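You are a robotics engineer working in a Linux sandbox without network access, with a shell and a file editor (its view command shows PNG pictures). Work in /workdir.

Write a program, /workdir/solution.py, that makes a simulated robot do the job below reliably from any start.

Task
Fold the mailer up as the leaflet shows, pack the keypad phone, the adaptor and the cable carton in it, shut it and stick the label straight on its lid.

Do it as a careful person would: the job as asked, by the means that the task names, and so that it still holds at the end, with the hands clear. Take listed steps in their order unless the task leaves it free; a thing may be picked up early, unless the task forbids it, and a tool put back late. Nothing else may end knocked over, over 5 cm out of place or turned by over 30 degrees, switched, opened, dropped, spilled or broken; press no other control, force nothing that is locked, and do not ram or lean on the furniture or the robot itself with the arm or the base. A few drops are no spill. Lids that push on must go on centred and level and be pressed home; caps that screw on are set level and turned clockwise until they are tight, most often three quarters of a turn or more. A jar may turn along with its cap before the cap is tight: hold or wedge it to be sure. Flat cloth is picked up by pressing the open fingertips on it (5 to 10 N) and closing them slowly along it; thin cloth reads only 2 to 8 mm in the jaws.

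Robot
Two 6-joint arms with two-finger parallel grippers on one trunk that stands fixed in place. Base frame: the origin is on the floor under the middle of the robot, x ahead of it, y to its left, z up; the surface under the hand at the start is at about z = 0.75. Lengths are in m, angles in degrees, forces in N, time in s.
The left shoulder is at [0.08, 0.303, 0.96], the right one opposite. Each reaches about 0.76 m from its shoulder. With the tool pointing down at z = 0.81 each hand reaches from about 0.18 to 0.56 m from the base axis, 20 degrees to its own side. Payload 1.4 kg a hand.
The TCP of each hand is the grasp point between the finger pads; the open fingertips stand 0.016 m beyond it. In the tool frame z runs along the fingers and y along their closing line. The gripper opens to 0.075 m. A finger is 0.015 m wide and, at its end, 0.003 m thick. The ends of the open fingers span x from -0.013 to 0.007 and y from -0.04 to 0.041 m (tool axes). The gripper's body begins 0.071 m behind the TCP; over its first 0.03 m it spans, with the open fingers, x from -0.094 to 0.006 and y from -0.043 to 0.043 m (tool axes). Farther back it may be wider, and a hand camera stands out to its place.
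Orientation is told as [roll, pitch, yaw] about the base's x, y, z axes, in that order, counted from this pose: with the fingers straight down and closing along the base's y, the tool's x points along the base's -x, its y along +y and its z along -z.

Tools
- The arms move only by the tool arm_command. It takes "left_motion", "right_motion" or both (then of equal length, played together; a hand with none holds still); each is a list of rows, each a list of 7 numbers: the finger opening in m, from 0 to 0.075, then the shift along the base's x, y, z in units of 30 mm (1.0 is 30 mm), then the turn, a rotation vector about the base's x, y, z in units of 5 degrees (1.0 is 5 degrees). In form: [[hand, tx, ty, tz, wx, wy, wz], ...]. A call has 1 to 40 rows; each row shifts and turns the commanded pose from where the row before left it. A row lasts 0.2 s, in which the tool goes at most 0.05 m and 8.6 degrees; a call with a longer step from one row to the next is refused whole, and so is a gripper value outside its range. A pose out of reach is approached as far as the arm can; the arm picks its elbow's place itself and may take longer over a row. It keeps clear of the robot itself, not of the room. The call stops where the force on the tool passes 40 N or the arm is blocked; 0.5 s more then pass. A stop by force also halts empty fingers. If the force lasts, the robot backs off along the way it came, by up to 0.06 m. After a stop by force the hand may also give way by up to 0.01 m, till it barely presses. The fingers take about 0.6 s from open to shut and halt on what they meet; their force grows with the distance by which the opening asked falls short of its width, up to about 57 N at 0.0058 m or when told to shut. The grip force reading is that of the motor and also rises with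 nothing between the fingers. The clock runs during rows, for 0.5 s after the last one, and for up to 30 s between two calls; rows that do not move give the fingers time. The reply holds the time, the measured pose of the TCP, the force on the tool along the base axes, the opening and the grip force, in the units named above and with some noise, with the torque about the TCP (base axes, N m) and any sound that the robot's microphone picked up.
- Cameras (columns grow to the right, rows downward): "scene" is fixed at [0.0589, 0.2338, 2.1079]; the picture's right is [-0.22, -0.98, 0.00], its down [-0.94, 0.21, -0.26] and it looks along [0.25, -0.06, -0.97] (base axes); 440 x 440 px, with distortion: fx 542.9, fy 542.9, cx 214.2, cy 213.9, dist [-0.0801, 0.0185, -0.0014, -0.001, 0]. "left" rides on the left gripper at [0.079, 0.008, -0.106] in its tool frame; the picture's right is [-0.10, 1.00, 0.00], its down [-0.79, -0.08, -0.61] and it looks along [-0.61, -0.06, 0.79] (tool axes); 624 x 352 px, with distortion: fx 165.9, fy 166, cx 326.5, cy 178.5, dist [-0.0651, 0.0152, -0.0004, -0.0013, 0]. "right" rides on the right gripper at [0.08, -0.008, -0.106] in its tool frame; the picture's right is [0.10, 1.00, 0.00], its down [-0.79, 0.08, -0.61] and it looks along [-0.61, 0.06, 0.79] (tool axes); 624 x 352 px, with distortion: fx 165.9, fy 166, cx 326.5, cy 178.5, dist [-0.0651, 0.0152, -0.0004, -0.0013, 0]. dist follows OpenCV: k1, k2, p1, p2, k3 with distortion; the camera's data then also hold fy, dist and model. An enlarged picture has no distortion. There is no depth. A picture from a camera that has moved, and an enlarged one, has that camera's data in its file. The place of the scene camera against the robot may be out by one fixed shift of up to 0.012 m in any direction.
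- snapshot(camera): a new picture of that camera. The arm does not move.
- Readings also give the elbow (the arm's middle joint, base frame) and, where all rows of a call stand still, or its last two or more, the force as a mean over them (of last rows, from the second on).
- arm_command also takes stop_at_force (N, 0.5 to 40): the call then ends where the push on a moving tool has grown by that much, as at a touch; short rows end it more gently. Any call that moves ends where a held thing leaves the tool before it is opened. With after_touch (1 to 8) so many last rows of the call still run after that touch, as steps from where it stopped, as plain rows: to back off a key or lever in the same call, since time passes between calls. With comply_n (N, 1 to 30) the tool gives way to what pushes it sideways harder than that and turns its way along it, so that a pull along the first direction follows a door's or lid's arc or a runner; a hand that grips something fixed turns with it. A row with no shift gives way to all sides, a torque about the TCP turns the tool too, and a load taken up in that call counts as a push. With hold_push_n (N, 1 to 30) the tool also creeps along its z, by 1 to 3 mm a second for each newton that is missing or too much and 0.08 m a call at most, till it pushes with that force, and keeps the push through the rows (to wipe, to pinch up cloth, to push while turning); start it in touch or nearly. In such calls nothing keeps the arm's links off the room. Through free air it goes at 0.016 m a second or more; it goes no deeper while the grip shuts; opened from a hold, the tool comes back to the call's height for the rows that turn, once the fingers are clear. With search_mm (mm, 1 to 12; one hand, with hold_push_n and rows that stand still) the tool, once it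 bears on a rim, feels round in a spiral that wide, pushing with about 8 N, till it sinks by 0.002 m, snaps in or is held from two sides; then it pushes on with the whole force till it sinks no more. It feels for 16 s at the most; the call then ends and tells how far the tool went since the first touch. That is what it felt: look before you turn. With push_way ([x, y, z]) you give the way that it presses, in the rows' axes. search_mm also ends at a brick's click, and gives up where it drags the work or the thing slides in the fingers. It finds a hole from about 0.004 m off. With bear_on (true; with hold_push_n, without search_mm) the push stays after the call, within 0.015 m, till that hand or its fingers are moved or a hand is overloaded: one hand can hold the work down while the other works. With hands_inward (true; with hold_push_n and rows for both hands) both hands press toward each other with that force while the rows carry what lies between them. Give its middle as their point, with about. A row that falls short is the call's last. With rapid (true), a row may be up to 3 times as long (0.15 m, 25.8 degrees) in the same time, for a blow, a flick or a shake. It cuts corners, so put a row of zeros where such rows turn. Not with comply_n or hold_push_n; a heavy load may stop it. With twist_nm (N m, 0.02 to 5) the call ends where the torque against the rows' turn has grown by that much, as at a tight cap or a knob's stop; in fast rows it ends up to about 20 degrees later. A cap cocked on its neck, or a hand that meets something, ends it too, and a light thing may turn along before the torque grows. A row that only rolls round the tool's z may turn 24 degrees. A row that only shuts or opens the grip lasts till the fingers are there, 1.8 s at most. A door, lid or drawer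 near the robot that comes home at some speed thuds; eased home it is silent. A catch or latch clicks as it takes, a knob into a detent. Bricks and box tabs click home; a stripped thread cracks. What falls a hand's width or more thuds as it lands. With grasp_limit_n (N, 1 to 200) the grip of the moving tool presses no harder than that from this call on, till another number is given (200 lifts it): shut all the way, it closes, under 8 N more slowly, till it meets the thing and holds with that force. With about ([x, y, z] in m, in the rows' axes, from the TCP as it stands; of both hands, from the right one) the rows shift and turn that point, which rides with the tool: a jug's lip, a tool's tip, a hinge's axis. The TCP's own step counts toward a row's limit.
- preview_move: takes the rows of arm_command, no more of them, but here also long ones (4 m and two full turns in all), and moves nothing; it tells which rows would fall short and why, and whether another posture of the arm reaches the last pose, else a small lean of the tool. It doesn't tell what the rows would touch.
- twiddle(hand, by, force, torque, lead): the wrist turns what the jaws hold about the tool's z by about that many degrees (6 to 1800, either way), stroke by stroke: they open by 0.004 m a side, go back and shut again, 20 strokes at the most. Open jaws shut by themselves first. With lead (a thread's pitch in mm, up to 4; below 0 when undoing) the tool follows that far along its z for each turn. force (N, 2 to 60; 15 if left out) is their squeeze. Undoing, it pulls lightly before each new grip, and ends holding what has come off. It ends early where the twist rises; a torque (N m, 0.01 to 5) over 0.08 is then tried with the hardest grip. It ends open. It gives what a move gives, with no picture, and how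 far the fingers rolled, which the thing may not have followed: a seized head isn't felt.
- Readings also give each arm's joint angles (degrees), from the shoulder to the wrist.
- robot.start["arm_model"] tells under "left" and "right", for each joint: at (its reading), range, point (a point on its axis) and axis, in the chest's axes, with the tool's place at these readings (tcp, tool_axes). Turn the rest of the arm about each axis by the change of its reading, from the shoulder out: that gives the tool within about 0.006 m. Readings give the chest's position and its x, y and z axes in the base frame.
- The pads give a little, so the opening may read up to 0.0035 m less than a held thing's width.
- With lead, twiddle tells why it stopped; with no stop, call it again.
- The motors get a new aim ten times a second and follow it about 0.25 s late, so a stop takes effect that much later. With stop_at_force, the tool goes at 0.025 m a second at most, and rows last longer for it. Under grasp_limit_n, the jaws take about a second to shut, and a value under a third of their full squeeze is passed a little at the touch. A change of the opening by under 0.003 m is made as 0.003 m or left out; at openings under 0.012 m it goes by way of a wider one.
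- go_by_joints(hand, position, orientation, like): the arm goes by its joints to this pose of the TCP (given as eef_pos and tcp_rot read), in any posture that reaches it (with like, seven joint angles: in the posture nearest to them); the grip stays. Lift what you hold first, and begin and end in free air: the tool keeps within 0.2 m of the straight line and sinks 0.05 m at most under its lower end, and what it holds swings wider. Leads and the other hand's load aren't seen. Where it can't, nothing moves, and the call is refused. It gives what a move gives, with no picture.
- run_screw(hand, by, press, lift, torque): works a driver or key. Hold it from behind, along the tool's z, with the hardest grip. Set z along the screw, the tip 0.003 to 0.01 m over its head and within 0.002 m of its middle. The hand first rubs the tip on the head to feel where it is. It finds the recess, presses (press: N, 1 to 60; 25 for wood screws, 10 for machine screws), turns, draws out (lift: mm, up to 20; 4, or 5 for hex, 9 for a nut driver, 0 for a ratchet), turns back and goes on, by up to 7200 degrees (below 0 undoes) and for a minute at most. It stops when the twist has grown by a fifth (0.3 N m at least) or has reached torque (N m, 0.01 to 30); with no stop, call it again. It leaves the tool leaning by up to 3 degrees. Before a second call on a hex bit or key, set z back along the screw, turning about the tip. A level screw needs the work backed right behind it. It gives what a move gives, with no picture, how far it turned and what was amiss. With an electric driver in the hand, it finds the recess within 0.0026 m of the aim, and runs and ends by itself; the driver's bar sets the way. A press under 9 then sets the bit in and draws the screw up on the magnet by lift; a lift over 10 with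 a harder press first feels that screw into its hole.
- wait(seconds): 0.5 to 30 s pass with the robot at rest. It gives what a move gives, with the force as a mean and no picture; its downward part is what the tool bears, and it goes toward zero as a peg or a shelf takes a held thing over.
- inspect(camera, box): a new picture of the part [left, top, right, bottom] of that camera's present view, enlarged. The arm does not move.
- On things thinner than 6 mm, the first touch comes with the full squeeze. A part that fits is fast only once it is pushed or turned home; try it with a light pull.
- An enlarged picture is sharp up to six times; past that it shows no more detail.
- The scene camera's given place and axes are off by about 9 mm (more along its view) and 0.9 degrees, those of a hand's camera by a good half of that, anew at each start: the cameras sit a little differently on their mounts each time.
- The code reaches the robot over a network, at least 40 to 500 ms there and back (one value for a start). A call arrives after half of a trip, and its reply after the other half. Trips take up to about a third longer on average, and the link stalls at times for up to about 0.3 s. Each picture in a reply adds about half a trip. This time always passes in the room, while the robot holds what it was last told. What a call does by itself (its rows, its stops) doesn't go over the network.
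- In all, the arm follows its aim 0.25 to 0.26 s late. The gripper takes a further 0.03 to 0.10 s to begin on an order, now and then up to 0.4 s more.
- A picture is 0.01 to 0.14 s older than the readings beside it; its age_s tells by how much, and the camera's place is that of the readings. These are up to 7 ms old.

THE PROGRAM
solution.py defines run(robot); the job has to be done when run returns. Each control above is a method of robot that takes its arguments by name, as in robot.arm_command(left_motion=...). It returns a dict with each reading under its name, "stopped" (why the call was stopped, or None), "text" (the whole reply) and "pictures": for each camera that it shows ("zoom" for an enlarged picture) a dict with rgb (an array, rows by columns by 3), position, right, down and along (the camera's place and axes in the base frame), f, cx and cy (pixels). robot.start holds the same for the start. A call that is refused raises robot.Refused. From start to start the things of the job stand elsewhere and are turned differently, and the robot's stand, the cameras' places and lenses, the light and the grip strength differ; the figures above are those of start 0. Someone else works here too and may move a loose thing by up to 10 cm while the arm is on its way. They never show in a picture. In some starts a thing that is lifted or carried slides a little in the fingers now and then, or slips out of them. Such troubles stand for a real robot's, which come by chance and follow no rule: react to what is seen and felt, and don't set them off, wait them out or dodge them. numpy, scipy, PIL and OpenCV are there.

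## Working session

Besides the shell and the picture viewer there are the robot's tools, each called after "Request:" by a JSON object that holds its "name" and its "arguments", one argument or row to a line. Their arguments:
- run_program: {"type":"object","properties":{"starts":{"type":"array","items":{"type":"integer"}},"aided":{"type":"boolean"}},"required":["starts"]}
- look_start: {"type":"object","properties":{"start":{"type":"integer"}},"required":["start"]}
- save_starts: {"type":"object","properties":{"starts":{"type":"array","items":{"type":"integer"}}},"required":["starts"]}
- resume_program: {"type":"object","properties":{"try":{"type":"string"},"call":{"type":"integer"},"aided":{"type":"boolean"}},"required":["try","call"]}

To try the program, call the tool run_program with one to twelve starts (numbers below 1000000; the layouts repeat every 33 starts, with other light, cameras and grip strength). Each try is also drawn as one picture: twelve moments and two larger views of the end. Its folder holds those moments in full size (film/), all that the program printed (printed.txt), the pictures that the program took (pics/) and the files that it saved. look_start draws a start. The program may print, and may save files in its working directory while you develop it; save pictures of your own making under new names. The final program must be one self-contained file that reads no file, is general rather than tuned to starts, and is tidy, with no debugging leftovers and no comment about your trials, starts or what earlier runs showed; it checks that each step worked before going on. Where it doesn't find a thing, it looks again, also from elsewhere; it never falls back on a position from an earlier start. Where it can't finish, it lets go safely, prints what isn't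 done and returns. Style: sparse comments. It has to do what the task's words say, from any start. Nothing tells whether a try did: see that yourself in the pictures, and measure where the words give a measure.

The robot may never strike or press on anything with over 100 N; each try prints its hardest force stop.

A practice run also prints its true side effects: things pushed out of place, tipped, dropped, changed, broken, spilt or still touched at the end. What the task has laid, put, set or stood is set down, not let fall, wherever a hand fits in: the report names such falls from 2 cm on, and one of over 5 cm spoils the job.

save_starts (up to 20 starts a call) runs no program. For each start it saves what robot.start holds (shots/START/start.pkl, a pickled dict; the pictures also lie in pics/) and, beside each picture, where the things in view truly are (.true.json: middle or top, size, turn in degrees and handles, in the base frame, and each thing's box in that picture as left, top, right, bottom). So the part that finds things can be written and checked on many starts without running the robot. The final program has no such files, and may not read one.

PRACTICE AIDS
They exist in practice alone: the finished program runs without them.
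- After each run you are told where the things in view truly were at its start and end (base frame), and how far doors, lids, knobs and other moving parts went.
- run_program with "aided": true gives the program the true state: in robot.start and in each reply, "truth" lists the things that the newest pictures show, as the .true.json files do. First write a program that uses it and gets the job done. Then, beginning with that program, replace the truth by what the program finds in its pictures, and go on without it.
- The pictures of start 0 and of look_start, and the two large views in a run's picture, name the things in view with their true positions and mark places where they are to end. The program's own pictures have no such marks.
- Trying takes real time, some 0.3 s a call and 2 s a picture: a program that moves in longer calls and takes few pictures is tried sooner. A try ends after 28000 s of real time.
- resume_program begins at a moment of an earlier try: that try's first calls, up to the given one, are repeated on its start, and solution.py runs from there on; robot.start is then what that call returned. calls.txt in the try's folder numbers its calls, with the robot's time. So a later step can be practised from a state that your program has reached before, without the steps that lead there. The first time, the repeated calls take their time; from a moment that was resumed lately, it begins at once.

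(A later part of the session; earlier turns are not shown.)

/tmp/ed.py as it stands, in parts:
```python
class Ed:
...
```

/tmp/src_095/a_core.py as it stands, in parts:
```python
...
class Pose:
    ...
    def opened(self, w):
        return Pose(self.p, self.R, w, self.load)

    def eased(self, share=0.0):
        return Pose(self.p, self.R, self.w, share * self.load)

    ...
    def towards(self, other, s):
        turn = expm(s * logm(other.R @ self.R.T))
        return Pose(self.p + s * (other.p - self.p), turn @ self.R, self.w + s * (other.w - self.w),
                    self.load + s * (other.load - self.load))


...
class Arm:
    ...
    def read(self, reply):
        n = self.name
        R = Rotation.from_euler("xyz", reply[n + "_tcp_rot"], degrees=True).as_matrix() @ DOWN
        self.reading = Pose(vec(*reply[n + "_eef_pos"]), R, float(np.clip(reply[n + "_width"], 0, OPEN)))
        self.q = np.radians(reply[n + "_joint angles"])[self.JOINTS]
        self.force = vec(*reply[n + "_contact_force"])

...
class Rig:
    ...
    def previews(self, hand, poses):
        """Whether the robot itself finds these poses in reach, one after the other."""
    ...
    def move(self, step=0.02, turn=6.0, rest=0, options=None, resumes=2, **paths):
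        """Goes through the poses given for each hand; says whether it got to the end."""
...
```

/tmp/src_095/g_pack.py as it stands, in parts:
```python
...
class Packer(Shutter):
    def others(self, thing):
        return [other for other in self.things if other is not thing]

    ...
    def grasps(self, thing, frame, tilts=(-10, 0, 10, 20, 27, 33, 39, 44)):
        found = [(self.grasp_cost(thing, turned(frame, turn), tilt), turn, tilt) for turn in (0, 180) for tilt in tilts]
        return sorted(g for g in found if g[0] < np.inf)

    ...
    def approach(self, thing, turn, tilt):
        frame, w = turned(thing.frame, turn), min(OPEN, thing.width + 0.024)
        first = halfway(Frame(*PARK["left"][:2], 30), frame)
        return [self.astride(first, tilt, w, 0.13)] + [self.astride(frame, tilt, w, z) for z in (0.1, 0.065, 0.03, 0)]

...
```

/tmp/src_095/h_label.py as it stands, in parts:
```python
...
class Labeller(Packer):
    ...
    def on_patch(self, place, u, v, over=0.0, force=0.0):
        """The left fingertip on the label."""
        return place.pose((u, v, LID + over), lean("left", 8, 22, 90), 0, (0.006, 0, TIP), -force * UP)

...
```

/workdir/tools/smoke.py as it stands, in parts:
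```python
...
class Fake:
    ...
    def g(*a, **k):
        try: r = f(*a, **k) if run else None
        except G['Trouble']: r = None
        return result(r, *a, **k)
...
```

```bash
cd /workdir && python - <<'P'
exec(open('/workdir/tools/ed.py').read())
r=Ed('src/c_map.py'); r("self.frame, self.doubts = None, 0","self.frame, self.doubts, self.missed = None, 0, []")
r=Ed('src/g_pack.py')
r("""        return [g for g in grasps[:6] if self.rig.previews("left", self.approach(thing, *g[1:]))]
""","""        \"\"\"Those of these grasps that the robot can make; the ones that it has missed before are left out if there are others.\"\"\"
        found = [g for g in grasps[:6] if self.rig.previews("left", self.approach(thing, *g[1:]))]
        return [g for g in found if g[1:] not in thing.missed] or found
""")
r("""        arrived = move(0.01, left=down)
""","""        arrived = move(0.012, left=low.towards(down, 0.6)) and move(0.004, left=down)
""")
r("""                return True
        move(0.01, rest=2, left=self.arm["left"].aim.opened(down.w)""","""                return True
        if not arrived:
            thing.missed.append((turn, tilt))
        move(0.01, rest=2, left=self.arm["left"].aim.opened(down.w)""")
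r=Ed('src/h_label.py')
r("left=[above, self.on_patch(place, u, v, 0.001), on.eased(0.5), on, on, above])","left=[above, *(self.on_patch(place, u, v, z) for z in (0.004, 0.001)), on.eased(0.5), on, on, above])")
P
for d in $(ls -d runs/09[0-5]_* runs/08[5-9]_* 2>/dev/null); do s=${d##*start}; echo "$d L$((s%33)) $(tail -n1 $d/printed.txt 2>/dev/null | cut -c1-40) | $(grep '^####' $d/log.txt | grep -v '####  *m' | tail -n1 | cut -c1-70)"; done; ./build.sh && timeout 300 python tools/smoke.py | tail -5
```

```text
runs/085_start0 L0 bad after fold_ends | #### ABORT fold_ends
runs/085_start11 L11 exception in make_room | #### FAIL make_room Traceback (most recent call last):
runs/085_start119 L20 bad after fold_right_ears | #### ABORT fold_right_ears
runs/085_start127 L28 bad after fold_right_ears | #### ABORT fold_right_ears
runs/085_start131 L32 exception in pack_all | #### FAIL pack_all Traceback (most recent call last):
runs/085_start17 L17 exception in survey | #### FAIL survey Traceback (most recent call last):
runs/085_start2 L2 exception in make_room | #### FAIL make_room Traceback (most recent call last):
runs/085_start22 L22 bad after fold_ends | #### ABORT fold_ends
runs/085_start4 L4 exception in make_room | #### FAIL make_room Traceback (most recent call last):
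runs/085_start5 L5 exception in make_room | #### FAIL make_room Traceback (most recent call last):
runs/086_start22 L22  | 
runs/088_start1 L1 bad after fold_left_ears | #### ABORT fold_left_ears
runs/088_start10 L10 all steps | #### stick_label call 541 t=838 real 2047
runs/088_start12 L12 all steps | #### stick_label call 566 t=967 real 2315
runs/088_start13 L13 bad after fold_left_ears | #### ABORT fold_left_ears
runs/088_start131 L32 all steps | #### stick_label call 535 t=970 real 2208
runs/088_start17 L17 exception in fold_left_side | #### FAIL fold_left_side Traceback (most recent call last):
runs/088_start22 L22 exception in pack_all | #### FAIL pack_all Traceback (most recent call last):
runs/088_start3 L3 bad after shut | #### ABORT shut
runs/088_start4 L4 bad after fold_ends | #### ABORT fold_ends
runs/088_start6 L6 exception in survey | #### FAIL survey Traceback (most recent call last):
runs/088_start7 L7 exception in fold_left_side | #### FAIL fold_left_side Traceback (most recent call last):
runs/088_start8 L8 exception in pack_all | #### FAIL pack_all Traceback (most recent call last):
runs/091_start1 L1 all steps | #### stick_label call 602 t=999 real 2838
runs/091_start10 L10 exception in fold_left_side | #### FAIL fold_left_side Traceback (most recent call last):
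runs/091_start13 L13 exception in fold_left_side | #### FAIL fold_left_side Traceback (most recent call last):
runs/091_start14 L14 exception in fold_left_side | #### FAIL fold_left_side Traceback (most recent call last):
runs/091_start15 L15 all steps | #### stick_label call 552 t=1000 real 2967
runs/091_start17 L17 exception in fold_left_side | #### FAIL fold_left_side Traceback (most recent call last):
runs/091_start22 L22 bad after fold_right_ears | #### ABORT fold_right_ears
runs/091_start3 L3 exception in fold_left_side | #### FAIL fold_left_side Traceback (most recent call last):
runs/091_start4 L4 exception in fold_left_ears | #### FAIL fold_left_ears Traceback (most recent call last):
runs/091_start6 L6 exception in place_blank | #### FAIL place_blank Traceback (most recent call last):
runs/091_start7 L7 exception in fold_left_side | #### FAIL fold_left_side Traceback (most recent call last):
runs/091_start8 L8 exception in fold_left_side | #### FAIL fold_left_side Traceback (most recent call last):
runs/092_start0 L0  | 
runs/093_start0 L0  | 
runs/094_start10 L10 all steps | #### stick_label call 810 t=1284 real 3754
runs/094_start13 L13 exception in fold_right_side | #### FAIL fold_right_side Traceback (most recent call last):
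runs/094_start17 L17 exception in fold_ends | #### FAIL fold_ends Traceback (most recent call last):
runs/094_start2 L2 exception in pack_all | #### FAIL pack_all e "solution.py", line 2575, in steps
runs/094_start22 L22 all steps | #### stick_label call 571 t=1018 real 2994
runs/094_start26 L26 all steps | #### stick_label call 617 t=916 real 2860
runs/094_start3 L3 all steps | #### stick_label call 608 t=1113 real 3139
runs/094_start4 L4 exception in fold_right_ears | #### FAIL fold_right_ears Traceback (most recent call last):
runs/094_start5 L5 all steps | #### stick_label call 654 t=1114 real 3184
runs/094_start6 L6 exception in fold_left_ears | #### FAIL fold_left_ears Traceback (most recent call last):
runs/094_start7 L7 all steps | #### stick_label call 562 t=864 real 2760
runs/094_start8 L8 all steps | #### stick_label call 702 t=1262 real 3607
runs/095_start115 L16 all steps | #### stick_label call 584 t=943 real 2885
runs/095_start117 L18 all steps | #### stick_label call 676 t=1027 real 2916
runs/095_start122 L23 all steps | #### stick_label call 663 t=1310 real 3551
runs/095_start123 L24 exception in fold_ends | #### FAIL fold_ends Traceback (most recent call last):
runs/095_start124 L25 exception in shut | #### FAIL shut Traceback (most recent call last):
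runs/095_start126 L27 all steps | #### stick_label call 669 t=991 real 3221
runs/095_start128 L29 all steps | #### stick_label call 665 t=1076 real 3071
runs/095_start129 L30 all steps | #### stick_label call 654 t=1014 real 2922
runs/095_start130 L31 all steps | #### stick_label call 686 t=1003 real 2944
runs/095_start17 L17 all steps | #### stick_label call 616 t=973 real 2952
runs/095_start2 L2 all steps | #### stick_label call 749 t=1122 real 3318
runs/095_start4 L4 exception in shut | #### FAIL shut Traceback (most recent call last):
#### fold_flaps call 508 t=801 real 48
#### shut call 530 t=834 real 54
#### stick_label call 606 t=971 real 57
all steps
calls 513 rows 2608 pics 78 sim t 971 real 57
```

```bash
cd /workdir && rm -rf /tmp/src_096 && cp -r src /tmp/src_096
```

```text
(no output)
```

Request:
{"name": "run_program", "arguments": {
  "starts": [4,123,132,138,141,143,145,146,151,152,153,160],
  "aided": true
}}

```text
start 4: the program ran to its end; ended at 1446 s after 722 calls; force stops 0; side effects: none; picture: runs/096_start4/film.png
truly, at the start (base frame, m): mailer middle [0.406, -0.109, 0.751], turned 16.0 degrees; keypad phone middle [0.24, 0.252, 0.758], turned 155.0 degrees; mailer inside top [0.405, -0.105, 0.753], turned 16.0 degrees; adaptor middle [0.479, 0.223, 0.761], turned 14.0 degrees; cable carton middle [0.356, 0.3, 0.759], turned -62.0 degrees; label middle [0.437, -0.281, 0.825], turned -102.0 degrees; mailer left outer wall middle [0.284, -0.145, 0.751], turned to -0.0 degrees (shut 90.0, open 0.0); mailer left back ear middle [0.271, -0.061, 0.751], turned to 0.0 degrees (shut 90.0, open 0.0); mailer left wall top middle [0.25, -0.154, 0.751], turned to 0.0 degrees (shut 90.0, open 0.0); mailer back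 wall middle [0.382, -0.027, 0.751], turned to -0.0 degrees (shut 90.0, open 0.0); blue lead middle [0.303, 0.513, 0.752]; mailer left inner wall middle [0.217, -0.164, 0.751], turned to 0.0 degrees (shut 90.0, open 0.0); green lead middle [0.303, 0.401, 0.752]; mailer left front ear middle [0.318, -0.222, 0.751], turned to -0.0 degrees (shut 90.0, open 0.0); mailer left lid wing middle [0.256, 0.024, 0.751], turned to 0.0 degrees (shut 90.0, open 0.0); mailer front wall middle [0.43, -0.191, 0.751], turned to 0.0 degrees (shut 90.0, open 0.0)
truly, at the end (base frame, m): mailer middle [0.387, 0.051, 0.751], turned -86.0 degrees; adaptor middle [0.394, 0.019, 0.781], turned 92.0 degrees; cable carton middle [0.389, 0.08, 0.779], turned -88.0 degrees; label middle [0.387, 0.049, 0.814], turned -86.0 degrees; blue lead middle [0.303, 0.513, 0.752]; green lead middle [0.303, 0.401, 0.752]; blue plug middle [0.41, 0.537, 0.754], turned -90.0 degrees; yellow plug middle [0.414, 0.599, 0.755], turned -90.0 degrees; blue plug middle [0.411, 0.489, 0.755], turned -90.0 degrees; green plug middle [0.412, 0.425, 0.756], turned -90.0 degrees; green plug middle [0.412, 0.377, 0.756], turned -90.0 degrees; label feeder middle [0.487, -0.292, 0.787], turned -102.0 degrees
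truly, parts that move: mailer left outer wall turns from 90 (shut) to 0 (open) degrees: -0 at the start, -0 to 90.4 on the way, 89.6 at the end; mailer left back ear turns from 90 (shut) to 0 (open) degrees: 0 at the start, -15.7 to 160.6 on the way, 89.5 at the end; mailer left wall top turns from 90 (shut) to 0 (open) degrees: 0 at the start, 0 to 98.5 on the way, 82.5 at the end; mailer back wall turns from 90 (shut) to 0 (open) degrees: -0 at the start, -0 to 144.6 on the way, 91 at the end; mailer left inner wall turns from 90 (shut) to 0 (open) degrees: 0 at the start, 0 to 110.1 on the way, 96.8 at the end; mailer left front ear turns from 90 (shut) to 0 (open) degrees: -0 at the start, -0 to 172 on the way, 89.5 at the end; mailer left lid wing turns from 90 (shut) to 0 (open) degrees: 0 at the start, 0 to 172 on the way, 92.1 at the end; mailer front wall turns from 90 (shut) to 0 (open) degrees: 0 at the start, 0 to 100.6 on the way, 89.3 at the end
all steps

start 123: the program ran to its end; ended at 556 s after 318 calls; force stops 0; side effects: none; picture: runs/096_start123/film.png
truly, at the start (base frame, m): mailer middle [0.38, 0.088, 0.751], turned -101.0 degrees; keypad phone middle [0.56, 0.334, 0.758], turned 96.0 degrees; mailer inside top [0.384, 0.087, 0.753], turned -101.0 degrees; adaptor middle [0.666, 0.331, 0.761], turned 162.0 degrees; cable carton middle [0.405, 0.424, 0.759], turned 166.0 degrees; label middle [0.447, -0.204, 0.825], turned -86.0 degrees; mailer right front ear middle [0.276, -0.011, 0.751], turned to -0.0 degrees (shut 90.0, open 0.0); mailer right outer wall middle [0.357, -0.037, 0.751], turned to -0.0 degrees (shut 90.0, open 0.0); mailer right wall top middle [0.351, -0.072, 0.751], turned to 0.0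 degrees (shut 90.0, open 0.0); mailer right inner wall middle [0.344, -0.105, 0.751], turned to 0.0 degrees (shut 90.0, open 0.0); mailer front wall middle [0.297, 0.104, 0.751], turned to -0.0 degrees (shut 90.0, open 0.0); mailer left front ear middle [0.319, 0.218, 0.751], turned to -0.0 degrees (shut 90.0, open 0.0); mailer right back ear middle [0.442, -0.042, 0.751], turned to 0.0 degrees (shut 90.0, open 0.0); mailer left outer wall middle [0.404, 0.213, 0.751], turned to -0.0 degrees (shut 90.0, open 0.0); mailer left wall top middle [0.41, 0.248, 0.751], turned to 0.0 degrees (shut 90.0, open 0.0); mailer left inner wall middle [0.416, 0.281, 0.751], turned to 0.0 degrees (shut 90.0, open 0.0)
truly, at the end (base frame, m): mailer middle [0.332, 0.065, 0.751], turned -55.0 degrees; keypad phone middle [0.56, 0.334, 0.758], turned 96.0 degrees; mailer inside top [0.335, 0.067, 0.753], turned -55.0 degrees; adaptor middle [0.638, 0.419, 0.761], turned 162.0 degrees; cable carton middle [0.405, 0.424, 0.759], turned 166.0 degrees; label middle [0.447, -0.205, 0.825], turned -86.0 degrees; green lead middle [0.403, 0.551, 0.752]; blue lead middle [0.403, 0.663, 0.752]; green plug middle [0.512, 0.527, 0.756], turned -90.0 degrees; green plug middle [0.512, 0.575, 0.756], turned -90.0 degrees; blue plug middle [0.511, 0.639, 0.755], turned -90.0 degrees; mailer left lid wing middle [0.359, 0.216, 0.853], turned to 7.0 degrees (shut 90.0, open 0.0); blue plug middle [0.51, 0.687, 0.754], turned -90.0 degrees; mailer left inner wall middle [0.218, 0.225, 0.751], turned to 0.1 degrees (shut 90.0, open 0.0); mailer left back ear middle [0.321, 0.2, 0.778], turned to 1.0 degrees (shut 90.0, open 0.0); yellow plug middle [0.514, 0.749, 0.755], turned -90.0 degrees
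truly, parts that move: mailer right front ear turns from 90 (shut) to 0 (open) degrees: -0 at the start, -0.1 to 0.6 on the way, 0.6 at the end; mailer right outer wall turns from 90 (shut) to 0 (open) degrees: -0 at the start, -0 to 2.7 on the way, 0 at the end; mailer right wall top turns from 90 (shut) to 0 (open) degrees: 0 at the start, -0.3 to 1.8 on the way, -0.1 at the end; mailer right inner wall turns from 90 (shut) to 0 (open) degrees: 0 at the start, 0 to 1.3 on the way, 0.1 at the end; mailer front wall turns from 90 (shut) to 0 (open) degrees: -0 at the start, -0 to 98.4 on the way, 49 at the end; mailer left front ear turns from 90 (shut) to 0 (open) degrees: -0 at the start, -0 to -0 on the way, 0 at the end; mailer right back ear turns from 90 (shut) to 0 (open) degrees: 0 at the start, -1.8 to 0.2 on the way, -1.4 at the end; mailer left outer wall turns from 90 (shut) to 0 (open) degrees: -0 at the start, -0.2 to 2.2 on the way, 0 at the end
exception in fold_ends

start 132: the program ran to its end; ended at 45 s after 41 calls; force stops 0; side effects: none; picture: runs/096_start132/film.png
truly, at the start (base frame, m): mailer middle [0.418, 0.101, 0.751], turned -94.0 degrees; keypad phone middle [0.325, 0.451, 0.758], turned -173.0 degrees; mailer inside top [0.422, 0.101, 0.753], turned -94.0 degrees; adaptor middle [0.433, 0.417, 0.761], turned -119.0 degrees; cable carton middle [0.59, 0.314, 0.759], turned 108.0 degrees; label middle [0.53, -0.126, 0.825], turned -81.0 degrees; mailer left inner wall middle [0.431, 0.298, 0.751], turned to 0.0 degrees (shut 90.0, open 0.0); mailer left front ear middle [0.342, 0.223, 0.751], turned to -0.0 degrees (shut 90.0, open 0.0); mailer left wall top middle [0.429, 0.263, 0.751], turned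 to 0.0 degrees (shut 90.0, open 0.0); mailer left outer wall middle [0.426, 0.229, 0.751], turned to -0.0 degrees (shut 90.0, open 0.0); green lead middle [0.353, 0.551, 0.752]; green plug middle [0.462, 0.527, 0.756], turned -90.0 degrees; mailer right inner wall middle [0.405, -0.095, 0.751], turned to 0.0 degrees (shut 90.0, open 0.0); mailer left back ear middle [0.509, 0.212, 0.751], turned to 0.0 degrees (shut 90.0, open 0.0); green plug middle [0.462, 0.575, 0.756], turned -90.0 degrees; mailer front wall middle [0.333, 0.107, 0.751], turned to 0.0 degrees (shut 90.0, open 0.0)
truly, at the end (base frame, m): mailer middle [0.418, 0.101, 0.751], turned -94.0 degrees; keypad phone middle [0.325, 0.451, 0.758], turned -173.0 degrees; mailer inside top [0.422, 0.101, 0.753], turned -94.0 degrees; adaptor middle [0.433, 0.417, 0.761], turned -119.0 degrees; cable carton middle [0.59, 0.314, 0.759], turned 108.0 degrees; label middle [0.53, -0.126, 0.825], turned -81.0 degrees; green lead middle [0.353, 0.551, 0.752]; blue lead middle [0.353, 0.663, 0.752]; green plug middle [0.462, 0.575, 0.756], turned -90.0 degrees; green plug middle [0.462, 0.527, 0.756], turned -90.0 degrees; blue plug middle [0.461, 0.639, 0.755], turned -90.0 degrees; blue plug middle [0.46, 0.687, 0.754], turned -90.0 degrees; yellow plug middle [0.464, 0.749, 0.755], turned -90.0 degrees; mailer left inner wall middle [0.431, 0.298, 0.751], turned to 0.0 degrees (shut 90.0, open 0.0); mailer left front ear middle [0.342, 0.223, 0.751], turned to -0.0 degrees (shut 90.0, open 0.0); mailer left wall top middle [0.429, 0.263, 0.751], turned to 0.0 degrees (shut 90.0, open 0.0)
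truly, parts that move: mailer left inner wall turns from 90 (shut) to 0 (open) degrees: 0 at the start, 0 to 0 on the way, 0 at the end; mailer left front ear turns from 90 (shut) to 0 (open) degrees: -0 at the start, -0 to -0 on the way, -0 at the end; mailer left wall top turns from 90 (shut) to 0 (open) degrees: 0 at the start, 0 to 0 on the way, 0 at the end; mailer left outer wall turns from 90 (shut) to 0 (open) degrees: -0 at the start, -0 to -0 on the way, -0 at the end; mailer right inner wall turns from 90 (shut) to 0 (open) degrees: 0 at the start, 0 to 0 on the way, 0 at the end; mailer left back ear turns from 90 (shut) to 0 (open) degrees: 0 at the start, 0 to 0 on the way, 0 at the end; mailer front wall turns from 90 (shut) to 0 (open) degrees: 0 at the start, 0 to 0 on the way, 0 at the end; mailer back wall turns from 90 (shut) to 0 (open) degrees: -0 at the start, -0 to -0 on the way, -0 at the end
exception in survey

start 138: the program ran to its end; ended at 912 s after 550 calls; force stops 0; side effects: none; picture: runs/096_start138/film.png
truly, at the start (base frame, m): mailer middle [0.38, 0.025, 0.751], turned -74.0 degrees; keypad phone middle [0.426, 0.333, 0.758], turned 113.0 degrees; mailer inside top [0.384, 0.026, 0.753], turned -74.0 degrees; adaptor middle [0.656, 0.244, 0.761], turned -109.0 degrees; cable carton middle [0.539, 0.268, 0.759], turned -123.0 degrees; label middle [0.52, -0.287, 0.825], turned -97.0 degrees; mailer left inner wall middle [0.325, 0.213, 0.751], turned to 0.0 degrees (shut 90.0, open 0.0); mailer left wall top middle [0.335, 0.18, 0.751], turned to 0.0 degrees (shut 90.0, open 0.0); mailer right front ear middle [0.333, -0.111, 0.751], turned to -0.0 degrees (shut 90.0, open 0.0); mailer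 front wall middle [0.299, 0.001, 0.751], turned to -0.0 degrees (shut 90.0, open 0.0); mailer left outer wall middle [0.344, 0.147, 0.751], turned to -0.0 degrees (shut 90.0, open 0.0); mailer left back ear middle [0.428, 0.16, 0.751], turned to 0.0 degrees (shut 90.0, open 0.0); mailer left front ear middle [0.267, 0.112, 0.751], turned to -0.0 degrees (shut 90.0, open 0.0); mailer right outer wall middle [0.416, -0.098, 0.751], turned to -0.0 degrees (shut 90.0, open 0.0); mailer right wall top middle [0.426, -0.131, 0.751], turned to 0.0 degrees (shut 90.0, open 0.0); mailer right inner wall middle [0.436, -0.164, 0.751], turned to 0.0 degrees (shut 90.0, open 0.0)
truly, at the end (base frame, m): mailer middle [0.386, 0.063, 0.751], turned -83.0 degrees; mailer inside top [0.39, 0.063, 0.753], turned -83.0 degrees; adaptor middle [0.377, 0.029, 0.783], turned -82.0 degrees; cable carton middle [0.39, 0.09, 0.779], turned -83.0 degrees; label middle [0.384, 0.061, 0.814], turned -82.0 degrees; blue lead middle [0.403, 0.563, 0.752]; green lead middle [0.403, 0.451, 0.752]; blue plug middle [0.511, 0.539, 0.755], turned -90.0 degrees; green plug middle [0.512, 0.475, 0.756], turned -90.0 degrees; green plug middle [0.512, 0.427, 0.756], turned -90.0 degrees; label feeder middle [0.571, -0.293, 0.787], turned -97.0 degrees; mailer left wall top middle [0.375, 0.155, 0.815], turned to 82.3 degrees (shut 90.0, open 0.0)
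truly, parts that move: mailer left inner wall turns from 90 (shut) to 0 (open) degrees: 0 at the start, 0 to 106.5 on the way, 97 at the end; mailer left wall top turns from 90 (shut) to 0 (open) degrees: 0 at the start, -0.1 to 97.9 on the way, 82.3 at the end; mailer right front ear turns from 90 (shut) to 0 (open) degrees: -0 at the start, -0 to 171.6 on the way, 89.5 at the end; mailer front wall turns from 90 (shut) to 0 (open) degrees: -0 at the start, -0 to 99 on the way, 89.3 at the end; mailer left outer wall turns from 90 (shut) to 0 (open) degrees: -0 at the start, -0 to 90.4 on the way, 89.6 at the end; mailer left back ear turns from 90 (shut) to 0 (open) degrees: 0 at the start, -12.3 to 169.8 on the way, 89.5 at the end; mailer left front ear turns from 90 (shut) to 0 (open) degrees: -0 at the start, -0 to 172 on the way, 89.5 at the end; mailer right outer wall turns from 90 (shut) to 0 (open) degrees: -0 at the start, -0.1 to 90.4 on the way, 89.6 at the end
all steps

start 141: the program ran to its end; ended at 1210 s after 642 calls; force stops 1, the hardest at 40 N; side effects: none; picture: runs/096_start141/film.png
truly, at the start (base frame, m): mailer middle [0.355, 0.006, 0.751], turned -107.0 degrees; keypad phone middle [0.426, 0.337, 0.758], turned -146.0 degrees; mailer inside top [0.359, 0.005, 0.753], turned -107.0 degrees; adaptor middle [0.557, 0.267, 0.761], turned -132.0 degrees; cable carton middle [0.535, 0.173, 0.759], turned 105.0 degrees; label middle [0.388, -0.309, 0.825], turned -83.0 degrees; mailer left inner wall middle [0.413, 0.194, 0.751], turned to 0.0 degrees (shut 90.0, open 0.0); mailer left front ear middle [0.309, 0.142, 0.751], turned to -0.0 degrees (shut 90.0, open 0.0); mailer left wall top middle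 [0.403, 0.161, 0.751], turned to 0.0 degrees (shut 90.0, open 0.0); mailer left outer wall middle [0.392, 0.128, 0.751], turned to -0.0 degrees (shut 90.0, open 0.0); label feeder middle [0.439, -0.303, 0.787], turned -83.0 degrees; green lead middle [0.353, 0.451, 0.752]; green plug middle [0.462, 0.427, 0.756], turned -90.0 degrees; mailer left back ear middle [0.47, 0.093, 0.751], turned to 0.0 degrees (shut 90.0, open 0.0); mailer front wall middle [0.274, 0.031, 0.751], turned to 0.0 degrees (shut 90.0, open 0.0); mailer right inner wall middle [0.298, -0.182, 0.751], turned to 0.0 degrees (shut 90.0, open 0.0)
truly, at the end (base frame, m): mailer middle [0.383, 0.063, 0.751], turned -84.0 degrees; cable carton middle [0.384, 0.092, 0.779], turned 92.0 degrees; label middle [0.383, 0.062, 0.814], turned -83.0 degrees; blue lead middle [0.353, 0.563, 0.752]; green lead middle [0.353, 0.451, 0.752]; blue plug middle [0.461, 0.539, 0.755], turned -90.0 degrees; blue plug middle [0.46, 0.587, 0.754], turned -90.0 degrees; green plug middle [0.462, 0.475, 0.756], turned -90.0 degrees; yellow plug middle [0.464, 0.649, 0.755], turned -90.0 degrees; label feeder middle [0.439, -0.303, 0.787], turned -83.0 degrees; green plug middle [0.462, 0.427, 0.756], turned -90.0 degrees
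truly, parts that move: mailer left inner wall turns from 90 (shut) to 0 (open) degrees: 0 at the start, 0 to 110.1 on the way, 97.9 at the end; mailer left front ear turns from 90 (shut) to 0 (open) degrees: -0 at the start, -0 to 172 on the way, 89.5 at the end; mailer left wall top turns from 90 (shut) to 0 (open) degrees: 0 at the start, -0.1 to 97.9 on the way, 81.4 at the end; mailer left outer wall turns from 90 (shut) to 0 (open) degrees: -0 at the start, -0 to 90.5 on the way, 89.6 at the end; mailer left back ear turns from 90 (shut) to 0 (open) degrees: 0 at the start, -15.9 to 166.3 on the way, 89.5 at the end; mailer front wall turns from 90 (shut) to 0 (open) degrees: 0 at the start, 0 to 99.3 on the way, 89.3 at the end; mailer right inner wall turns from 90 (shut) to 0 (open) degrees: 0 at the start, 0 to 102.3 on the way, 96.5 at the end; mailer right wall top turns from 90 (shut) to 0 (open) degrees: 0 at the start, -1 to 97.7 on the way, 82.8 at the end
all steps

start 143: the program ran to its end; ended at 970 s after 624 calls; force stops 1, the hardest at 40 N; side effects: none; picture: runs/096_start143/film.png
truly, at the start (base frame, m): mailer middle [0.465, 0.104, 0.751], turned -177.0 degrees; keypad phone middle [0.408, 0.281, 0.758], turned -75.0 degrees; mailer inside top [0.465, 0.1, 0.753], turned -177.0 degrees; adaptor middle [0.623, 0.292, 0.761], turned 116.0 degrees; cable carton middle [0.514, 0.367, 0.759], turned 28.0 degrees; label middle [0.39, -0.315, 0.825], turned -90.0 degrees; mailer right back ear middle [0.353, 0.015, 0.751], turned to 0.0 degrees (shut 90.0, open 0.0); mailer right lid wing middle [0.365, -0.07, 0.751], turned to 0.0 degrees (shut 90.0, open 0.0); mailer right inner wall middle [0.269, 0.095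, 0.751], turned to 0.0 degrees (shut 90.0, open 0.0); mailer right wall top middle [0.303, 0.097, 0.751], turned to 0.0 degrees (shut 90.0, open 0.0); mailer right outer wall middle [0.338, 0.098, 0.751], turned to -0.0 degrees (shut 90.0, open 0.0); mailer right front ear middle [0.345, 0.183, 0.751], turned to -0.0 degrees (shut 90.0, open 0.0); mailer lid middle [0.473, -0.065, 0.751], turned to -0.0 degrees (shut 90.0, open 0.0); mailer back wall middle [0.469, 0.018, 0.751], turned to -0.0 degrees (shut 90.0, open 0.0); green lead middle [0.353, 0.451, 0.752]; mailer front wall middle [0.461, 0.189, 0.751], turned to 0.0 degrees (shut 90.0, open 0.0)
truly, at the end (base frame, m): mailer middle [0.401, 0.065, 0.751], turned -81.0 degrees; keypad phone middle [0.409, 0.059, 0.761], turned -172.0 degrees; mailer inside top [0.405, 0.065, 0.753], turned -81.0 degrees; adaptor middle [0.407, 0.034, 0.781], turned 97.0 degrees; cable carton middle [0.401, 0.094, 0.779], turned 99.0 degrees; label middle [0.39, -0.315, 0.825], turned -90.0 degrees; blue lead middle [0.353, 0.563, 0.752]; green lead middle [0.353, 0.451, 0.752]; label feeder middle [0.441, -0.315, 0.787], turned -90.0 degrees; blue plug middle [0.461, 0.539, 0.755], turned -90.0 degrees; blue plug middle [0.46, 0.587, 0.754], turned -90.0 degrees; green plug middle [0.462, 0.475, 0.756], turned -90.0 degrees; yellow plug middle [0.464, 0.649, 0.755], turned -90.0 degrees; green plug middle [0.462, 0.427, 0.756], turned -90.0 degrees
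truly, parts that move: mailer right back ear turns from 90 (shut) to 0 (open) degrees: 0 at the start, -13.2 to 167.1 on the way, 89.5 at the end; mailer right lid wing turns from 90 (shut) to 0 (open) degrees: 0 at the start, 0 to 172 on the way, 99.2 at the end; mailer right inner wall turns from 90 (shut) to 0 (open) degrees: 0 at the start, 0 to 110.5 on the way, 94.6 at the end; mailer right wall top turns from 90 (shut) to 0 (open) degrees: 0 at the start, -0.9 to 97.8 on the way, 84.7 at the end; mailer right outer wall turns from 90 (shut) to 0 (open) degrees: -0 at the start, -0.1 to 90.4 on the way, 89.6 at the end; mailer right front ear turns from 90 (shut) to 0 (open) degrees: -0 at the start, -0 to 172 on the way, 89.5 at the end; mailer lid turns from 90 (shut) to 0 (open) degrees: -0 at the start, -8.8 to 10.3 on the way, -1 at the end; mailer back wall turns from 90 (shut) to 0 (open) degrees: -0 at the start, -0 to 143.5 on the way, 89.3 at the end
exception in fold_flaps

start 145: the program ran to its end; ended at 940 s after 559 calls; force stops 0; side effects: none; picture: runs/096_start145/film.png
truly, at the start (base frame, m): mailer middle [0.361, 0.028, 0.751], turned -86.0 degrees; keypad phone middle [0.355, 0.357, 0.758], turned 131.0 degrees; mailer inside top [0.365, 0.028, 0.753], turned -86.0 degrees; adaptor middle [0.561, 0.262, 0.761], turned 79.0 degrees; cable carton middle [0.627, 0.171, 0.759], turned -80.0 degrees; label middle [0.492, -0.286, 0.825], turned -69.0 degrees; mailer left inner wall middle [0.348, 0.224, 0.751], turned to 0.0 degrees (shut 90.0, open 0.0); mailer left wall top middle [0.35, 0.19, 0.751], turned to 0.0 degrees (shut 90.0, open 0.0); mailer left outer wall middle [0.352, 0.155, 0.751],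 turned to -0.0 degrees (shut 90.0, open 0.0); mailer left front ear middle [0.269, 0.139, 0.751], turned to -0.0 degrees (shut 90.0, open 0.0); mailer right front ear middle [0.284, -0.093, 0.751], turned to -0.0 degrees (shut 90.0, open 0.0); mailer front wall middle [0.276, 0.023, 0.751], turned to 0.0 degrees (shut 90.0, open 0.0); mailer left back ear middle [0.437, 0.149, 0.751], turned to 0.0 degrees (shut 90.0, open 0.0); mailer right outer wall middle [0.369, -0.099, 0.751], turned to -0.0 degrees (shut 90.0, open 0.0); mailer right wall top middle [0.371, -0.134, 0.751], turned to 0.0 degrees (shut 90.0, open 0.0); mailer right inner wall middle [0.373, -0.168, 0.751], turned to 0.0 degrees (shut 90.0, open 0.0)
truly, at the end (base frame, m): mailer middle [0.391, 0.068, 0.751], turned -82.0 degrees; cable carton middle [0.387, 0.098, 0.779], turned -83.0 degrees; label middle [0.393, 0.064, 0.814], turned -83.0 degrees; blue lead middle [0.353, 0.563, 0.752]; green lead middle [0.353, 0.451, 0.752]; blue plug middle [0.461, 0.539, 0.755], turned -90.0 degrees; blue plug middle [0.46, 0.587, 0.754], turned -90.0 degrees; green plug middle [0.462, 0.475, 0.756], turned -90.0 degrees; yellow plug middle [0.464, 0.649, 0.755], turned -90.0 degrees; green plug middle [0.462, 0.427, 0.756], turned -90.0 degrees; label feeder middle [0.54, -0.268, 0.787], turned -69.0 degrees; mailer left wall top middle [0.379, 0.16, 0.815], turned to 81.5 degrees (shut 90.0, open 0.0)
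truly, parts that move: mailer left inner wall turns from 90 (shut) to 0 (open) degrees: 0 at the start, 0 to 108 on the way, 97.8 at the end; mailer left wall top turns from 90 (shut) to 0 (open) degrees: 0 at the start, 0 to 97.4 on the way, 81.5 at the end; mailer left outer wall turns from 90 (shut) to 0 (open) degrees: -0 at the start, -0 to 90.4 on the way, 89.6 at the end; mailer left front ear turns from 90 (shut) to 0 (open) degrees: -0 at the start, -0 to 172 on the way, 89.5 at the end; mailer right front ear turns from 90 (shut) to 0 (open) degrees: -0 at the start, -0 to 172 on the way, 89.5 at the end; mailer front wall turns from 90 (shut) to 0 (open) degrees: 0 at the start, 0 to 99.6 on the way, 89.3 at the end; mailer left back ear turns from 90 (shut) to 0 (open) degrees: 0 at the start, -14.4 to 169.2 on the way, 89.5 at the end; mailer right outer wall turns from 90 (shut) to 0 (open) degrees: -0 at the start, -0 to 90.4 on the way, 89.6 at the end
all steps

start 146: the program ran to its end; ended at 1043 s after 598 calls; force stops 0; side effects: none; picture: runs/096_start146/film.png
truly, at the start (base frame, m): mailer middle [0.368, 0.135, 0.751], turned -85.0 degrees; keypad phone middle [0.323, 0.42, 0.758], turned 140.0 degrees; mailer inside top [0.372, 0.136, 0.753], turned -85.0 degrees; adaptor middle [0.55, 0.33, 0.761], turned -119.0 degrees; cable carton middle [0.453, 0.349, 0.759], turned -92.0 degrees; label middle [0.484, -0.156, 0.825], turned -83.0 degrees; mailer left front ear middle [0.274, 0.244, 0.751], turned to -0.0 degrees (shut 90.0, open 0.0); mailer left wall top middle [0.354, 0.297, 0.751], turned to 0.0 degrees (shut 90.0, open 0.0); mailer left inner wall middle [0.351, 0.331, 0.751], turned to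 0.0 degrees (shut 90.0, open 0.0); mailer left outer wall middle [0.357, 0.262, 0.751], turned to -0.0 degrees (shut 90.0, open 0.0); mailer front wall middle [0.283, 0.128, 0.751], turned to 0.0 degrees (shut 90.0, open 0.0); mailer left back ear middle [0.442, 0.258, 0.751], turned to 0.0 degrees (shut 90.0, open 0.0); label feeder middle [0.535, -0.15, 0.787], turned -83.0 degrees; mailer back wall middle [0.454, 0.143, 0.751], turned to -0.0 degrees (shut 90.0, open 0.0); mailer right inner wall middle [0.385, -0.061, 0.751], turned to 0.0 degrees (shut 90.0, open 0.0); green lead middle [0.353, 0.551, 0.752]
truly, at the end (base frame, m): mailer middle [0.373, 0.065, 0.751], turned -82.0 degrees; adaptor middle [0.382, 0.039, 0.781], turned -85.0 degrees; cable carton middle [0.374, 0.096, 0.779], turned -84.0 degrees; label middle [0.371, 0.063, 0.814], turned -82.0 degrees; green lead middle [0.353, 0.551, 0.752]; blue lead middle [0.353, 0.663, 0.752]; green plug middle [0.462, 0.575, 0.756], turned -90.0 degrees; green plug middle [0.462, 0.527, 0.756], turned -90.0 degrees; blue plug middle [0.461, 0.639, 0.755], turned -90.0 degrees; blue plug middle [0.46, 0.687, 0.754], turned -90.0 degrees; yellow plug middle [0.464, 0.749, 0.755], turned -90.0 degrees
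truly, parts that move: mailer left front ear turns from 90 (shut) to 0 (open) degrees: -0 at the start, -0 to 172 on the way, 89.5 at the end; mailer left wall top turns from 90 (shut) to 0 (open) degrees: 0 at the start, -0.1 to 94.9 on the way, 82.1 at the end; mailer left inner wall turns from 90 (shut) to 0 (open) degrees: 0 at the start, 0 to 106.2 on the way, 97.2 at the end; mailer left outer wall turns from 90 (shut) to 0 (open) degrees: -0 at the start, -0 to 90.4 on the way, 89.6 at the end; mailer front wall turns from 90 (shut) to 0 (open) degrees: 0 at the start, 0 to 99.7 on the way, 89.3 at the end; mailer left back ear turns from 90 (shut) to 0 (open) degrees: 0 at the start, -15.8 to 163.1 on the way, 89.5 at the end; mailer back wall turns from 90 (shut) to 0 (open) degrees: -0 at the start, -0 to 144.5 on the way, 91 at the end; mailer right inner wall turns from 90 (shut) to 0 (open) degrees: 0 at the start, 0 to 109.5 on the way, 95.6 at the end
all steps

start 151: the program ran to its end; ended at 1299 s after 765 calls; force stops 2, the hardest at 40 N; side effects: none; picture: runs/096_start151/film.png
truly, at the start (base frame, m): mailer middle [0.472, -0.176, 0.751], turned -10.0 degrees; keypad phone middle [0.287, 0.127, 0.758], turned -12.0 degrees; mailer inside top [0.473, -0.172, 0.753], turned -10.0 degrees; adaptor middle [0.593, 0.194, 0.761], turned 18.0 degrees; cable carton middle [0.402, 0.261, 0.759], turned 30.0 degrees; label middle [0.479, -0.389, 0.825], turned -95.0 degrees; mailer left lid wing middle [0.396, 0.01, 0.751], turned to 0.0 degrees (shut 90.0, open 0.0); mailer left back ear middle [0.373, -0.073, 0.751], turned to 0.0 degrees (shut 90.0, open 0.0); mailer tuck flap middle [0.517, 0.07, 0.751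], turned to -0.0 degrees (shut 90.0, open 0.0); mailer lid middle [0.502, -0.009, 0.751], turned to -0.0 degrees (shut 90.0, open 0.0); mailer left inner wall middle [0.278, -0.141, 0.751], turned to 0.0 degrees (shut 90.0, open 0.0); mailer left wall top middle [0.312, -0.147, 0.751], turned to 0.0 degrees (shut 90.0, open 0.0); mailer left outer wall middle [0.346, -0.153, 0.751], turned to -0.0 degrees (shut 90.0, open 0.0); mailer back wall middle [0.487, -0.092, 0.751], turned to -0.0 degrees (shut 90.0, open 0.0); mailer left front ear middle [0.343, -0.238, 0.751], turned to -0.0 degrees (shut 90.0, open 0.0); green lead middle [0.353, 0.351, 0.752]
truly, at the end (base frame, m): mailer middle [0.395, 0.078, 0.751], turned -81.0 degrees; cable carton middle [0.4, 0.11, 0.779], turned 93.0 degrees; label middle [0.396, 0.075, 0.814], turned -81.0 degrees; blue lead middle [0.353, 0.463, 0.752]; yellow plug middle [0.464, 0.549, 0.755], turned -90.0 degrees; green lead middle [0.353, 0.351, 0.752]; blue plug middle [0.46, 0.487, 0.754], turned -90.0 degrees; blue plug middle [0.461, 0.439, 0.755], turned -90.0 degrees; label feeder middle [0.53, -0.393, 0.787], turned -95.0 degrees; green plug middle [0.462, 0.375, 0.756], turned -90.0 degrees; green plug middle [0.462, 0.327, 0.756], turned -90.0 degrees; mailer left wall top middle [0.381, 0.169, 0.815], turned to 80.9 degrees (shut 90.0, open 0.0)
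truly, parts that move: mailer left lid wing turns from 90 (shut) to 0 (open) degrees: 0 at the start, 0 to 172 on the way, 90.8 at the end; mailer left back ear turns from 90 (shut) to 0 (open) degrees: 0 at the start, -2.7 to 167.8 on the way, 89.5 at the end; mailer tuck flap turns from 90 (shut) to 0 (open) degrees: -0 at the start, -0.6 to 121.2 on the way, 88.1 at the end; mailer lid turns from 90 (shut) to 0 (open) degrees: -0 at the start, -8.1 to 91.5 on the way, 91.5 at the end; mailer left inner wall turns from 90 (shut) to 0 (open) degrees: 0 at the start, 0 to 111.9 on the way, 98.4 at the end; mailer left wall top turns from 90 (shut) to 0 (open) degrees: 0 at the start, 0 to 93.1 on the way, 80.9 at the end; mailer left outer wall turns from 90 (shut) to 0 (open) degrees: -0 at the start, -0 to 90.4 on the way, 89.6 at the end; mailer back wall turns from 90 (shut) to 0 (open) degrees: -0 at the start, -0 to 140.3 on the way, 91.1 at the end
all steps

start 152: the program ran to its end; ended at 1039 s after 674 calls; force stops 1, the hardest at 40 N; side effects: none; picture: runs/096_start152/film.png
truly, at the start (base frame, m): mailer middle [0.461, 0.042, 0.751], turned -98.0 degrees; keypad phone middle [0.453, 0.373, 0.758], turned -63.0 degrees; mailer inside top [0.465, 0.041, 0.753], turned -98.0 degrees; adaptor middle [0.601, 0.234, 0.761], turned -79.0 degrees; cable carton middle [0.655, 0.341, 0.759], turned -84.0 degrees; label middle [0.602, -0.214, 0.825], turned -70.0 degrees; mailer right front ear middle [0.362, -0.062, 0.751], turned to -0.0 degrees (shut 90.0, open 0.0); mailer front wall middle [0.377, 0.053, 0.751], turned to 0.0 degrees (shut 90.0, open 0.0); mailer right outer wall middle [0.444, -0.085, 0.751],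 turned to -0.0 degrees (shut 90.0, open 0.0); mailer right wall top middle [0.439, -0.119, 0.751], turned to 0.0 degrees (shut 90.0, open 0.0); mailer right inner wall middle [0.435, -0.153, 0.751], turned to 0.0 degrees (shut 90.0, open 0.0); green lead middle [0.453, 0.501, 0.752]; blue lead middle [0.453, 0.613, 0.752]; mailer left front ear middle [0.393, 0.168, 0.751], turned to -0.0 degrees (shut 90.0, open 0.0); mailer right back ear middle [0.529, -0.085, 0.751], turned to 0.0 degrees (shut 90.0, open 0.0); mailer back wall middle [0.546, 0.03, 0.751], turned to -0.0 degrees (shut 90.0, open 0.0)
truly, at the end (base frame, m): cable carton middle [0.4, 0.094, 0.779], turned -89.0 degrees; label middle [0.395, 0.058, 0.814], turned -86.0 degrees; green lead middle [0.453, 0.501, 0.752]; blue lead middle [0.453, 0.613, 0.752]; green plug middle [0.562, 0.525, 0.756], turned -90.0 degrees; blue plug middle [0.561, 0.589, 0.755], turned -90.0 degrees; green plug middle [0.562, 0.477, 0.756], turned -90.0 degrees; blue plug middle [0.56, 0.637, 0.754], turned -90.0 degrees; yellow plug middle [0.564, 0.699, 0.755], turned -90.0 degrees; mailer left wall top middle [0.385, 0.156, 0.815], turned to 80.2 degrees (shut 90.0, open 0.0)
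truly, parts that move: mailer right front ear turns from 90 (shut) to 0 (open) degrees: -0 at the start, -0 to 172 on the way, 89.5 at the end; mailer front wall turns from 90 (shut) to 0 (open) degrees: 0 at the start, 0 to 98 on the way, 89.3 at the end; mailer right outer wall turns from 90 (shut) to 0 (open) degrees: -0 at the start, -0 to 90.4 on the way, 89.6 at the end; mailer right wall top turns from 90 (shut) to 0 (open) degrees: 0 at the start, -0.9 to 97.7 on the way, 83.9 at the end; mailer right inner wall turns from 90 (shut) to 0 (open) degrees: 0 at the start, 0 to 110.8 on the way, 95.5 at the end; mailer left front ear turns from 90 (shut) to 0 (open) degrees: -0 at the start, -0 to 172 on the way, 89.5 at the end; mailer right back ear turns from 90 (shut) to 0 (open) degrees: 0 at the start, -12.5 to 163.6 on the way, 89.5 at the end; mailer back wall turns from 90 (shut) to 0 (open) degrees: -0 at the start, -0 to 143.2 on the way, 91.1 at the end
all steps

start 153: the program ran to its end; ended at 792 s after 514 calls; force stops 0; side effects: mp lead was dropped, not set down; cable carton was let fall 79 cm into its place; picture: runs/096_start153/film.png
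truly, at the start (base frame, m): mailer middle [0.406, -0.085, 0.751], turned -85.0 degrees; keypad phone middle [0.426, 0.214, 0.758], turned -145.0 degrees; mailer inside top [0.41, -0.084, 0.753], turned -85.0 degrees; adaptor middle [0.548, 0.128, 0.761], turned 93.0 degrees; cable carton middle [0.543, 0.213, 0.759], turned 162.0 degrees; label middle [0.473, -0.35, 0.825], turned -91.0 degrees; mailer front wall middle [0.321, -0.092, 0.751], turned to 0.0 degrees (shut 90.0, open 0.0); mailer right front ear middle [0.332, -0.208, 0.751], turned to -0.0 degrees (shut 90.0, open 0.0); mailer left inner wall middle [0.389, 0.111, 0.751], turned to 0.0 degrees (shut 90.0, open 0.0); mailer left wall top middle [0.392, 0.077, 0.751], turned to 0.0 degrees (shut 90.0, open 0.0); mailer left front ear middle [0.312, 0.024, 0.751], turned to -0.0 degrees (shut 90.0, open 0.0); mailer left outer wall middle [0.395, 0.042, 0.751], turned to -0.0 degrees (shut 90.0, open 0.0); mailer right outer wall middle [0.417, -0.212, 0.751], turned to -0.0 degrees (shut 90.0, open 0.0); mailer right wall top middle [0.42, -0.246, 0.751], turned to 0.0 degrees (shut 90.0, open 0.0); mailer right inner wall middle [0.423, -0.281, 0.751], turned to 0.0 degrees (shut 90.0, open 0.0); mailer left back ear middle [0.48, 0.038, 0.751], turned to 0.0 degrees (shut 90.0, open 0.0)
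truly, at the end (base frame, m): mailer middle [0.324, 0.026, 0.751], turned -40.0 degrees; keypad phone middle [0.344, 0.046, 0.761], turned -130.0 degrees; mailer inside top [0.327, 0.029, 0.753], turned -40.0 degrees; adaptor middle [0.358, 0.017, 0.781], turned 139.0 degrees; cable carton middle [0.125, 0.146, 0.055], turned -134.0 degrees; label middle [0.473, -0.35, 0.825], turned -91.0 degrees; blue lead middle [0.353, 0.463, 0.752]; yellow plug middle [0.464, 0.549, 0.755], turned -90.0 degrees; green lead middle [0.353, 0.351, 0.752]; blue plug middle [0.46, 0.487, 0.754], turned -90.0 degrees; blue plug middle [0.461, 0.439, 0.755], turned -90.0 degrees; label feeder middle [0.524, -0.351, 0.787], turned -91.0 degrees; green plug middle [0.462, 0.375, 0.756], turned -90.0 degrees; green plug middle [0.462, 0.327, 0.756], turned -90.0 degrees; mailer left lid wing middle [0.275, 0.134, 0.867], turned to -0.5 degrees (shut 90.0, open 0.0)
truly, parts that move: mailer front wall turns from 90 (shut) to 0 (open) degrees: 0 at the start, 0 to 101.5 on the way, 89.4 at the end; mailer right front ear turns from 90 (shut) to 0 (open) degrees: -0 at the start, -0 to 171 on the way, 89.5 at the end; mailer left inner wall turns from 90 (shut) to 0 (open) degrees: 0 at the start, 0 to 109.7 on the way, 97.4 at the end; mailer left wall top turns from 90 (shut) to 0 (open) degrees: 0 at the start, -0.1 to 97.4 on the way, 81.9 at the end; mailer left front ear turns from 90 (shut) to 0 (open) degrees: -0 at the start, -0 to 172 on the way, 89.5 at the end; mailer left outer wall turns from 90 (shut) to 0 (open) degrees: -0 at the start, -0 to 90.4 on the way, 89.6 at the end; mailer right outer wall turns from 90 (shut) to 0 (open) degrees: -0 at the start, -0.8 to 90.4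 on the way, 89.6 at the end; mailer right wall top turns from 90 (shut) to 0 (open) degrees: 0 at the start, -0.9 to 98.7 on the way, 80.9 at the end
exception in pack_all

start 160: the program ran to its end; ended at 1212 s after 648 calls; force stops 0; side effects: none; picture: runs/096_start160/film.png
truly, at the start (base frame, m): mailer middle [0.466, 0.089, 0.751], turned -100.0 degrees; keypad phone middle [0.377, 0.296, 0.758], turned 161.0 degrees; mailer inside top [0.47, 0.088, 0.753], turned -100.0 degrees; adaptor middle [0.508, 0.393, 0.761], turned -114.0 degrees; cable carton middle [0.63, 0.278, 0.759], turned 123.0 degrees; label middle [0.536, -0.263, 0.825], turned -58.0 degrees; mailer right front ear middle [0.363, -0.011, 0.751], turned to -0.0 degrees (shut 90.0, open 0.0); mailer front wall middle [0.383, 0.104, 0.751], turned to 0.0 degrees (shut 90.0, open 0.0); mailer right wall top middle [0.438, -0.071, 0.751], turned to 0.0 degrees (shut 90.0, open 0.0); mailer right outer wall middle [0.444, -0.036, 0.751], turned to -0.0 degrees (shut 90.0, open 0.0); mailer right inner wall middle [0.432, -0.104, 0.751], turned to 0.0 degrees (shut 90.0, open 0.0); mailer left front ear middle [0.404, 0.218, 0.751], turned to -0.0 degrees (shut 90.0, open 0.0); mailer left outer wall middle [0.489, 0.215, 0.751], turned to -0.0 degrees (shut 90.0, open 0.0); mailer left wall top middle [0.495, 0.249, 0.751], turned to 0.0 degrees (shut 90.0, open 0.0); mailer right back ear middle [0.529, -0.04, 0.751], turned to 0.0 degrees (shut 90.0, open 0.0); mailer left inner wall middle [0.501, 0.283, 0.751], turned to 0.0 degrees (shut 90.0, open 0.0)
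truly, at the end (base frame, m): mailer middle [0.387, 0.075, 0.751], turned -82.0 degrees; cable carton middle [0.388, 0.103, 0.779], turned 96.0 degrees; label middle [0.389, 0.069, 0.814], turned -83.0 degrees; green lead middle [0.453, 0.501, 0.752]; blue lead middle [0.453, 0.613, 0.752]; green plug middle [0.562, 0.525, 0.756], turned -90.0 degrees; blue plug middle [0.561, 0.589, 0.755], turned -90.0 degrees; green plug middle [0.562, 0.477, 0.756], turned -90.0 degrees; blue plug middle [0.56, 0.637, 0.754], turned -90.0 degrees; yellow plug middle [0.564, 0.699, 0.755], turned -90.0 degrees; mailer left wall top middle [0.374, 0.167, 0.815], turned to 81.4 degrees (shut 90.0, open 0.0); mailer left front ear middle [0.344, 0.162, 0.782], turned to 89.5 degrees (shut 90.0, open 0.0)
truly, parts that move: mailer right front ear turns from 90 (shut) to 0 (open) degrees: -0 at the start, -0 to 172 on the way, 89.5 at the end; mailer front wall turns from 90 (shut) to 0 (open) degrees: 0 at the start, 0 to 98.7 on the way, 89.3 at the end; mailer right wall top turns from 90 (shut) to 0 (open) degrees: 0 at the start, -1 to 98.1 on the way, 83.2 at the end; mailer right outer wall turns from 90 (shut) to 0 (open) degrees: -0 at the start, -0.1 to 90.4 on the way, 89.6 at the end; mailer right inner wall turns from 90 (shut) to 0 (open) degrees: 0 at the start, 0 to 110.8 on the way, 96.1 at the end; mailer left front ear turns from 90 (shut) to 0 (open) degrees: -0 at the start, -0 to 172 on the way, 89.5 at the end; mailer left outer wall turns from 90 (shut) to 0 (open) degrees: -0 at the start, -0.1 to 90.5 on the way, 89.6 at the end; mailer left wall top turns from 90 (shut) to 0 (open) degrees: 0 at the start, -0.1 to 96.5 on the way, 81.4 at the end
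all steps
```

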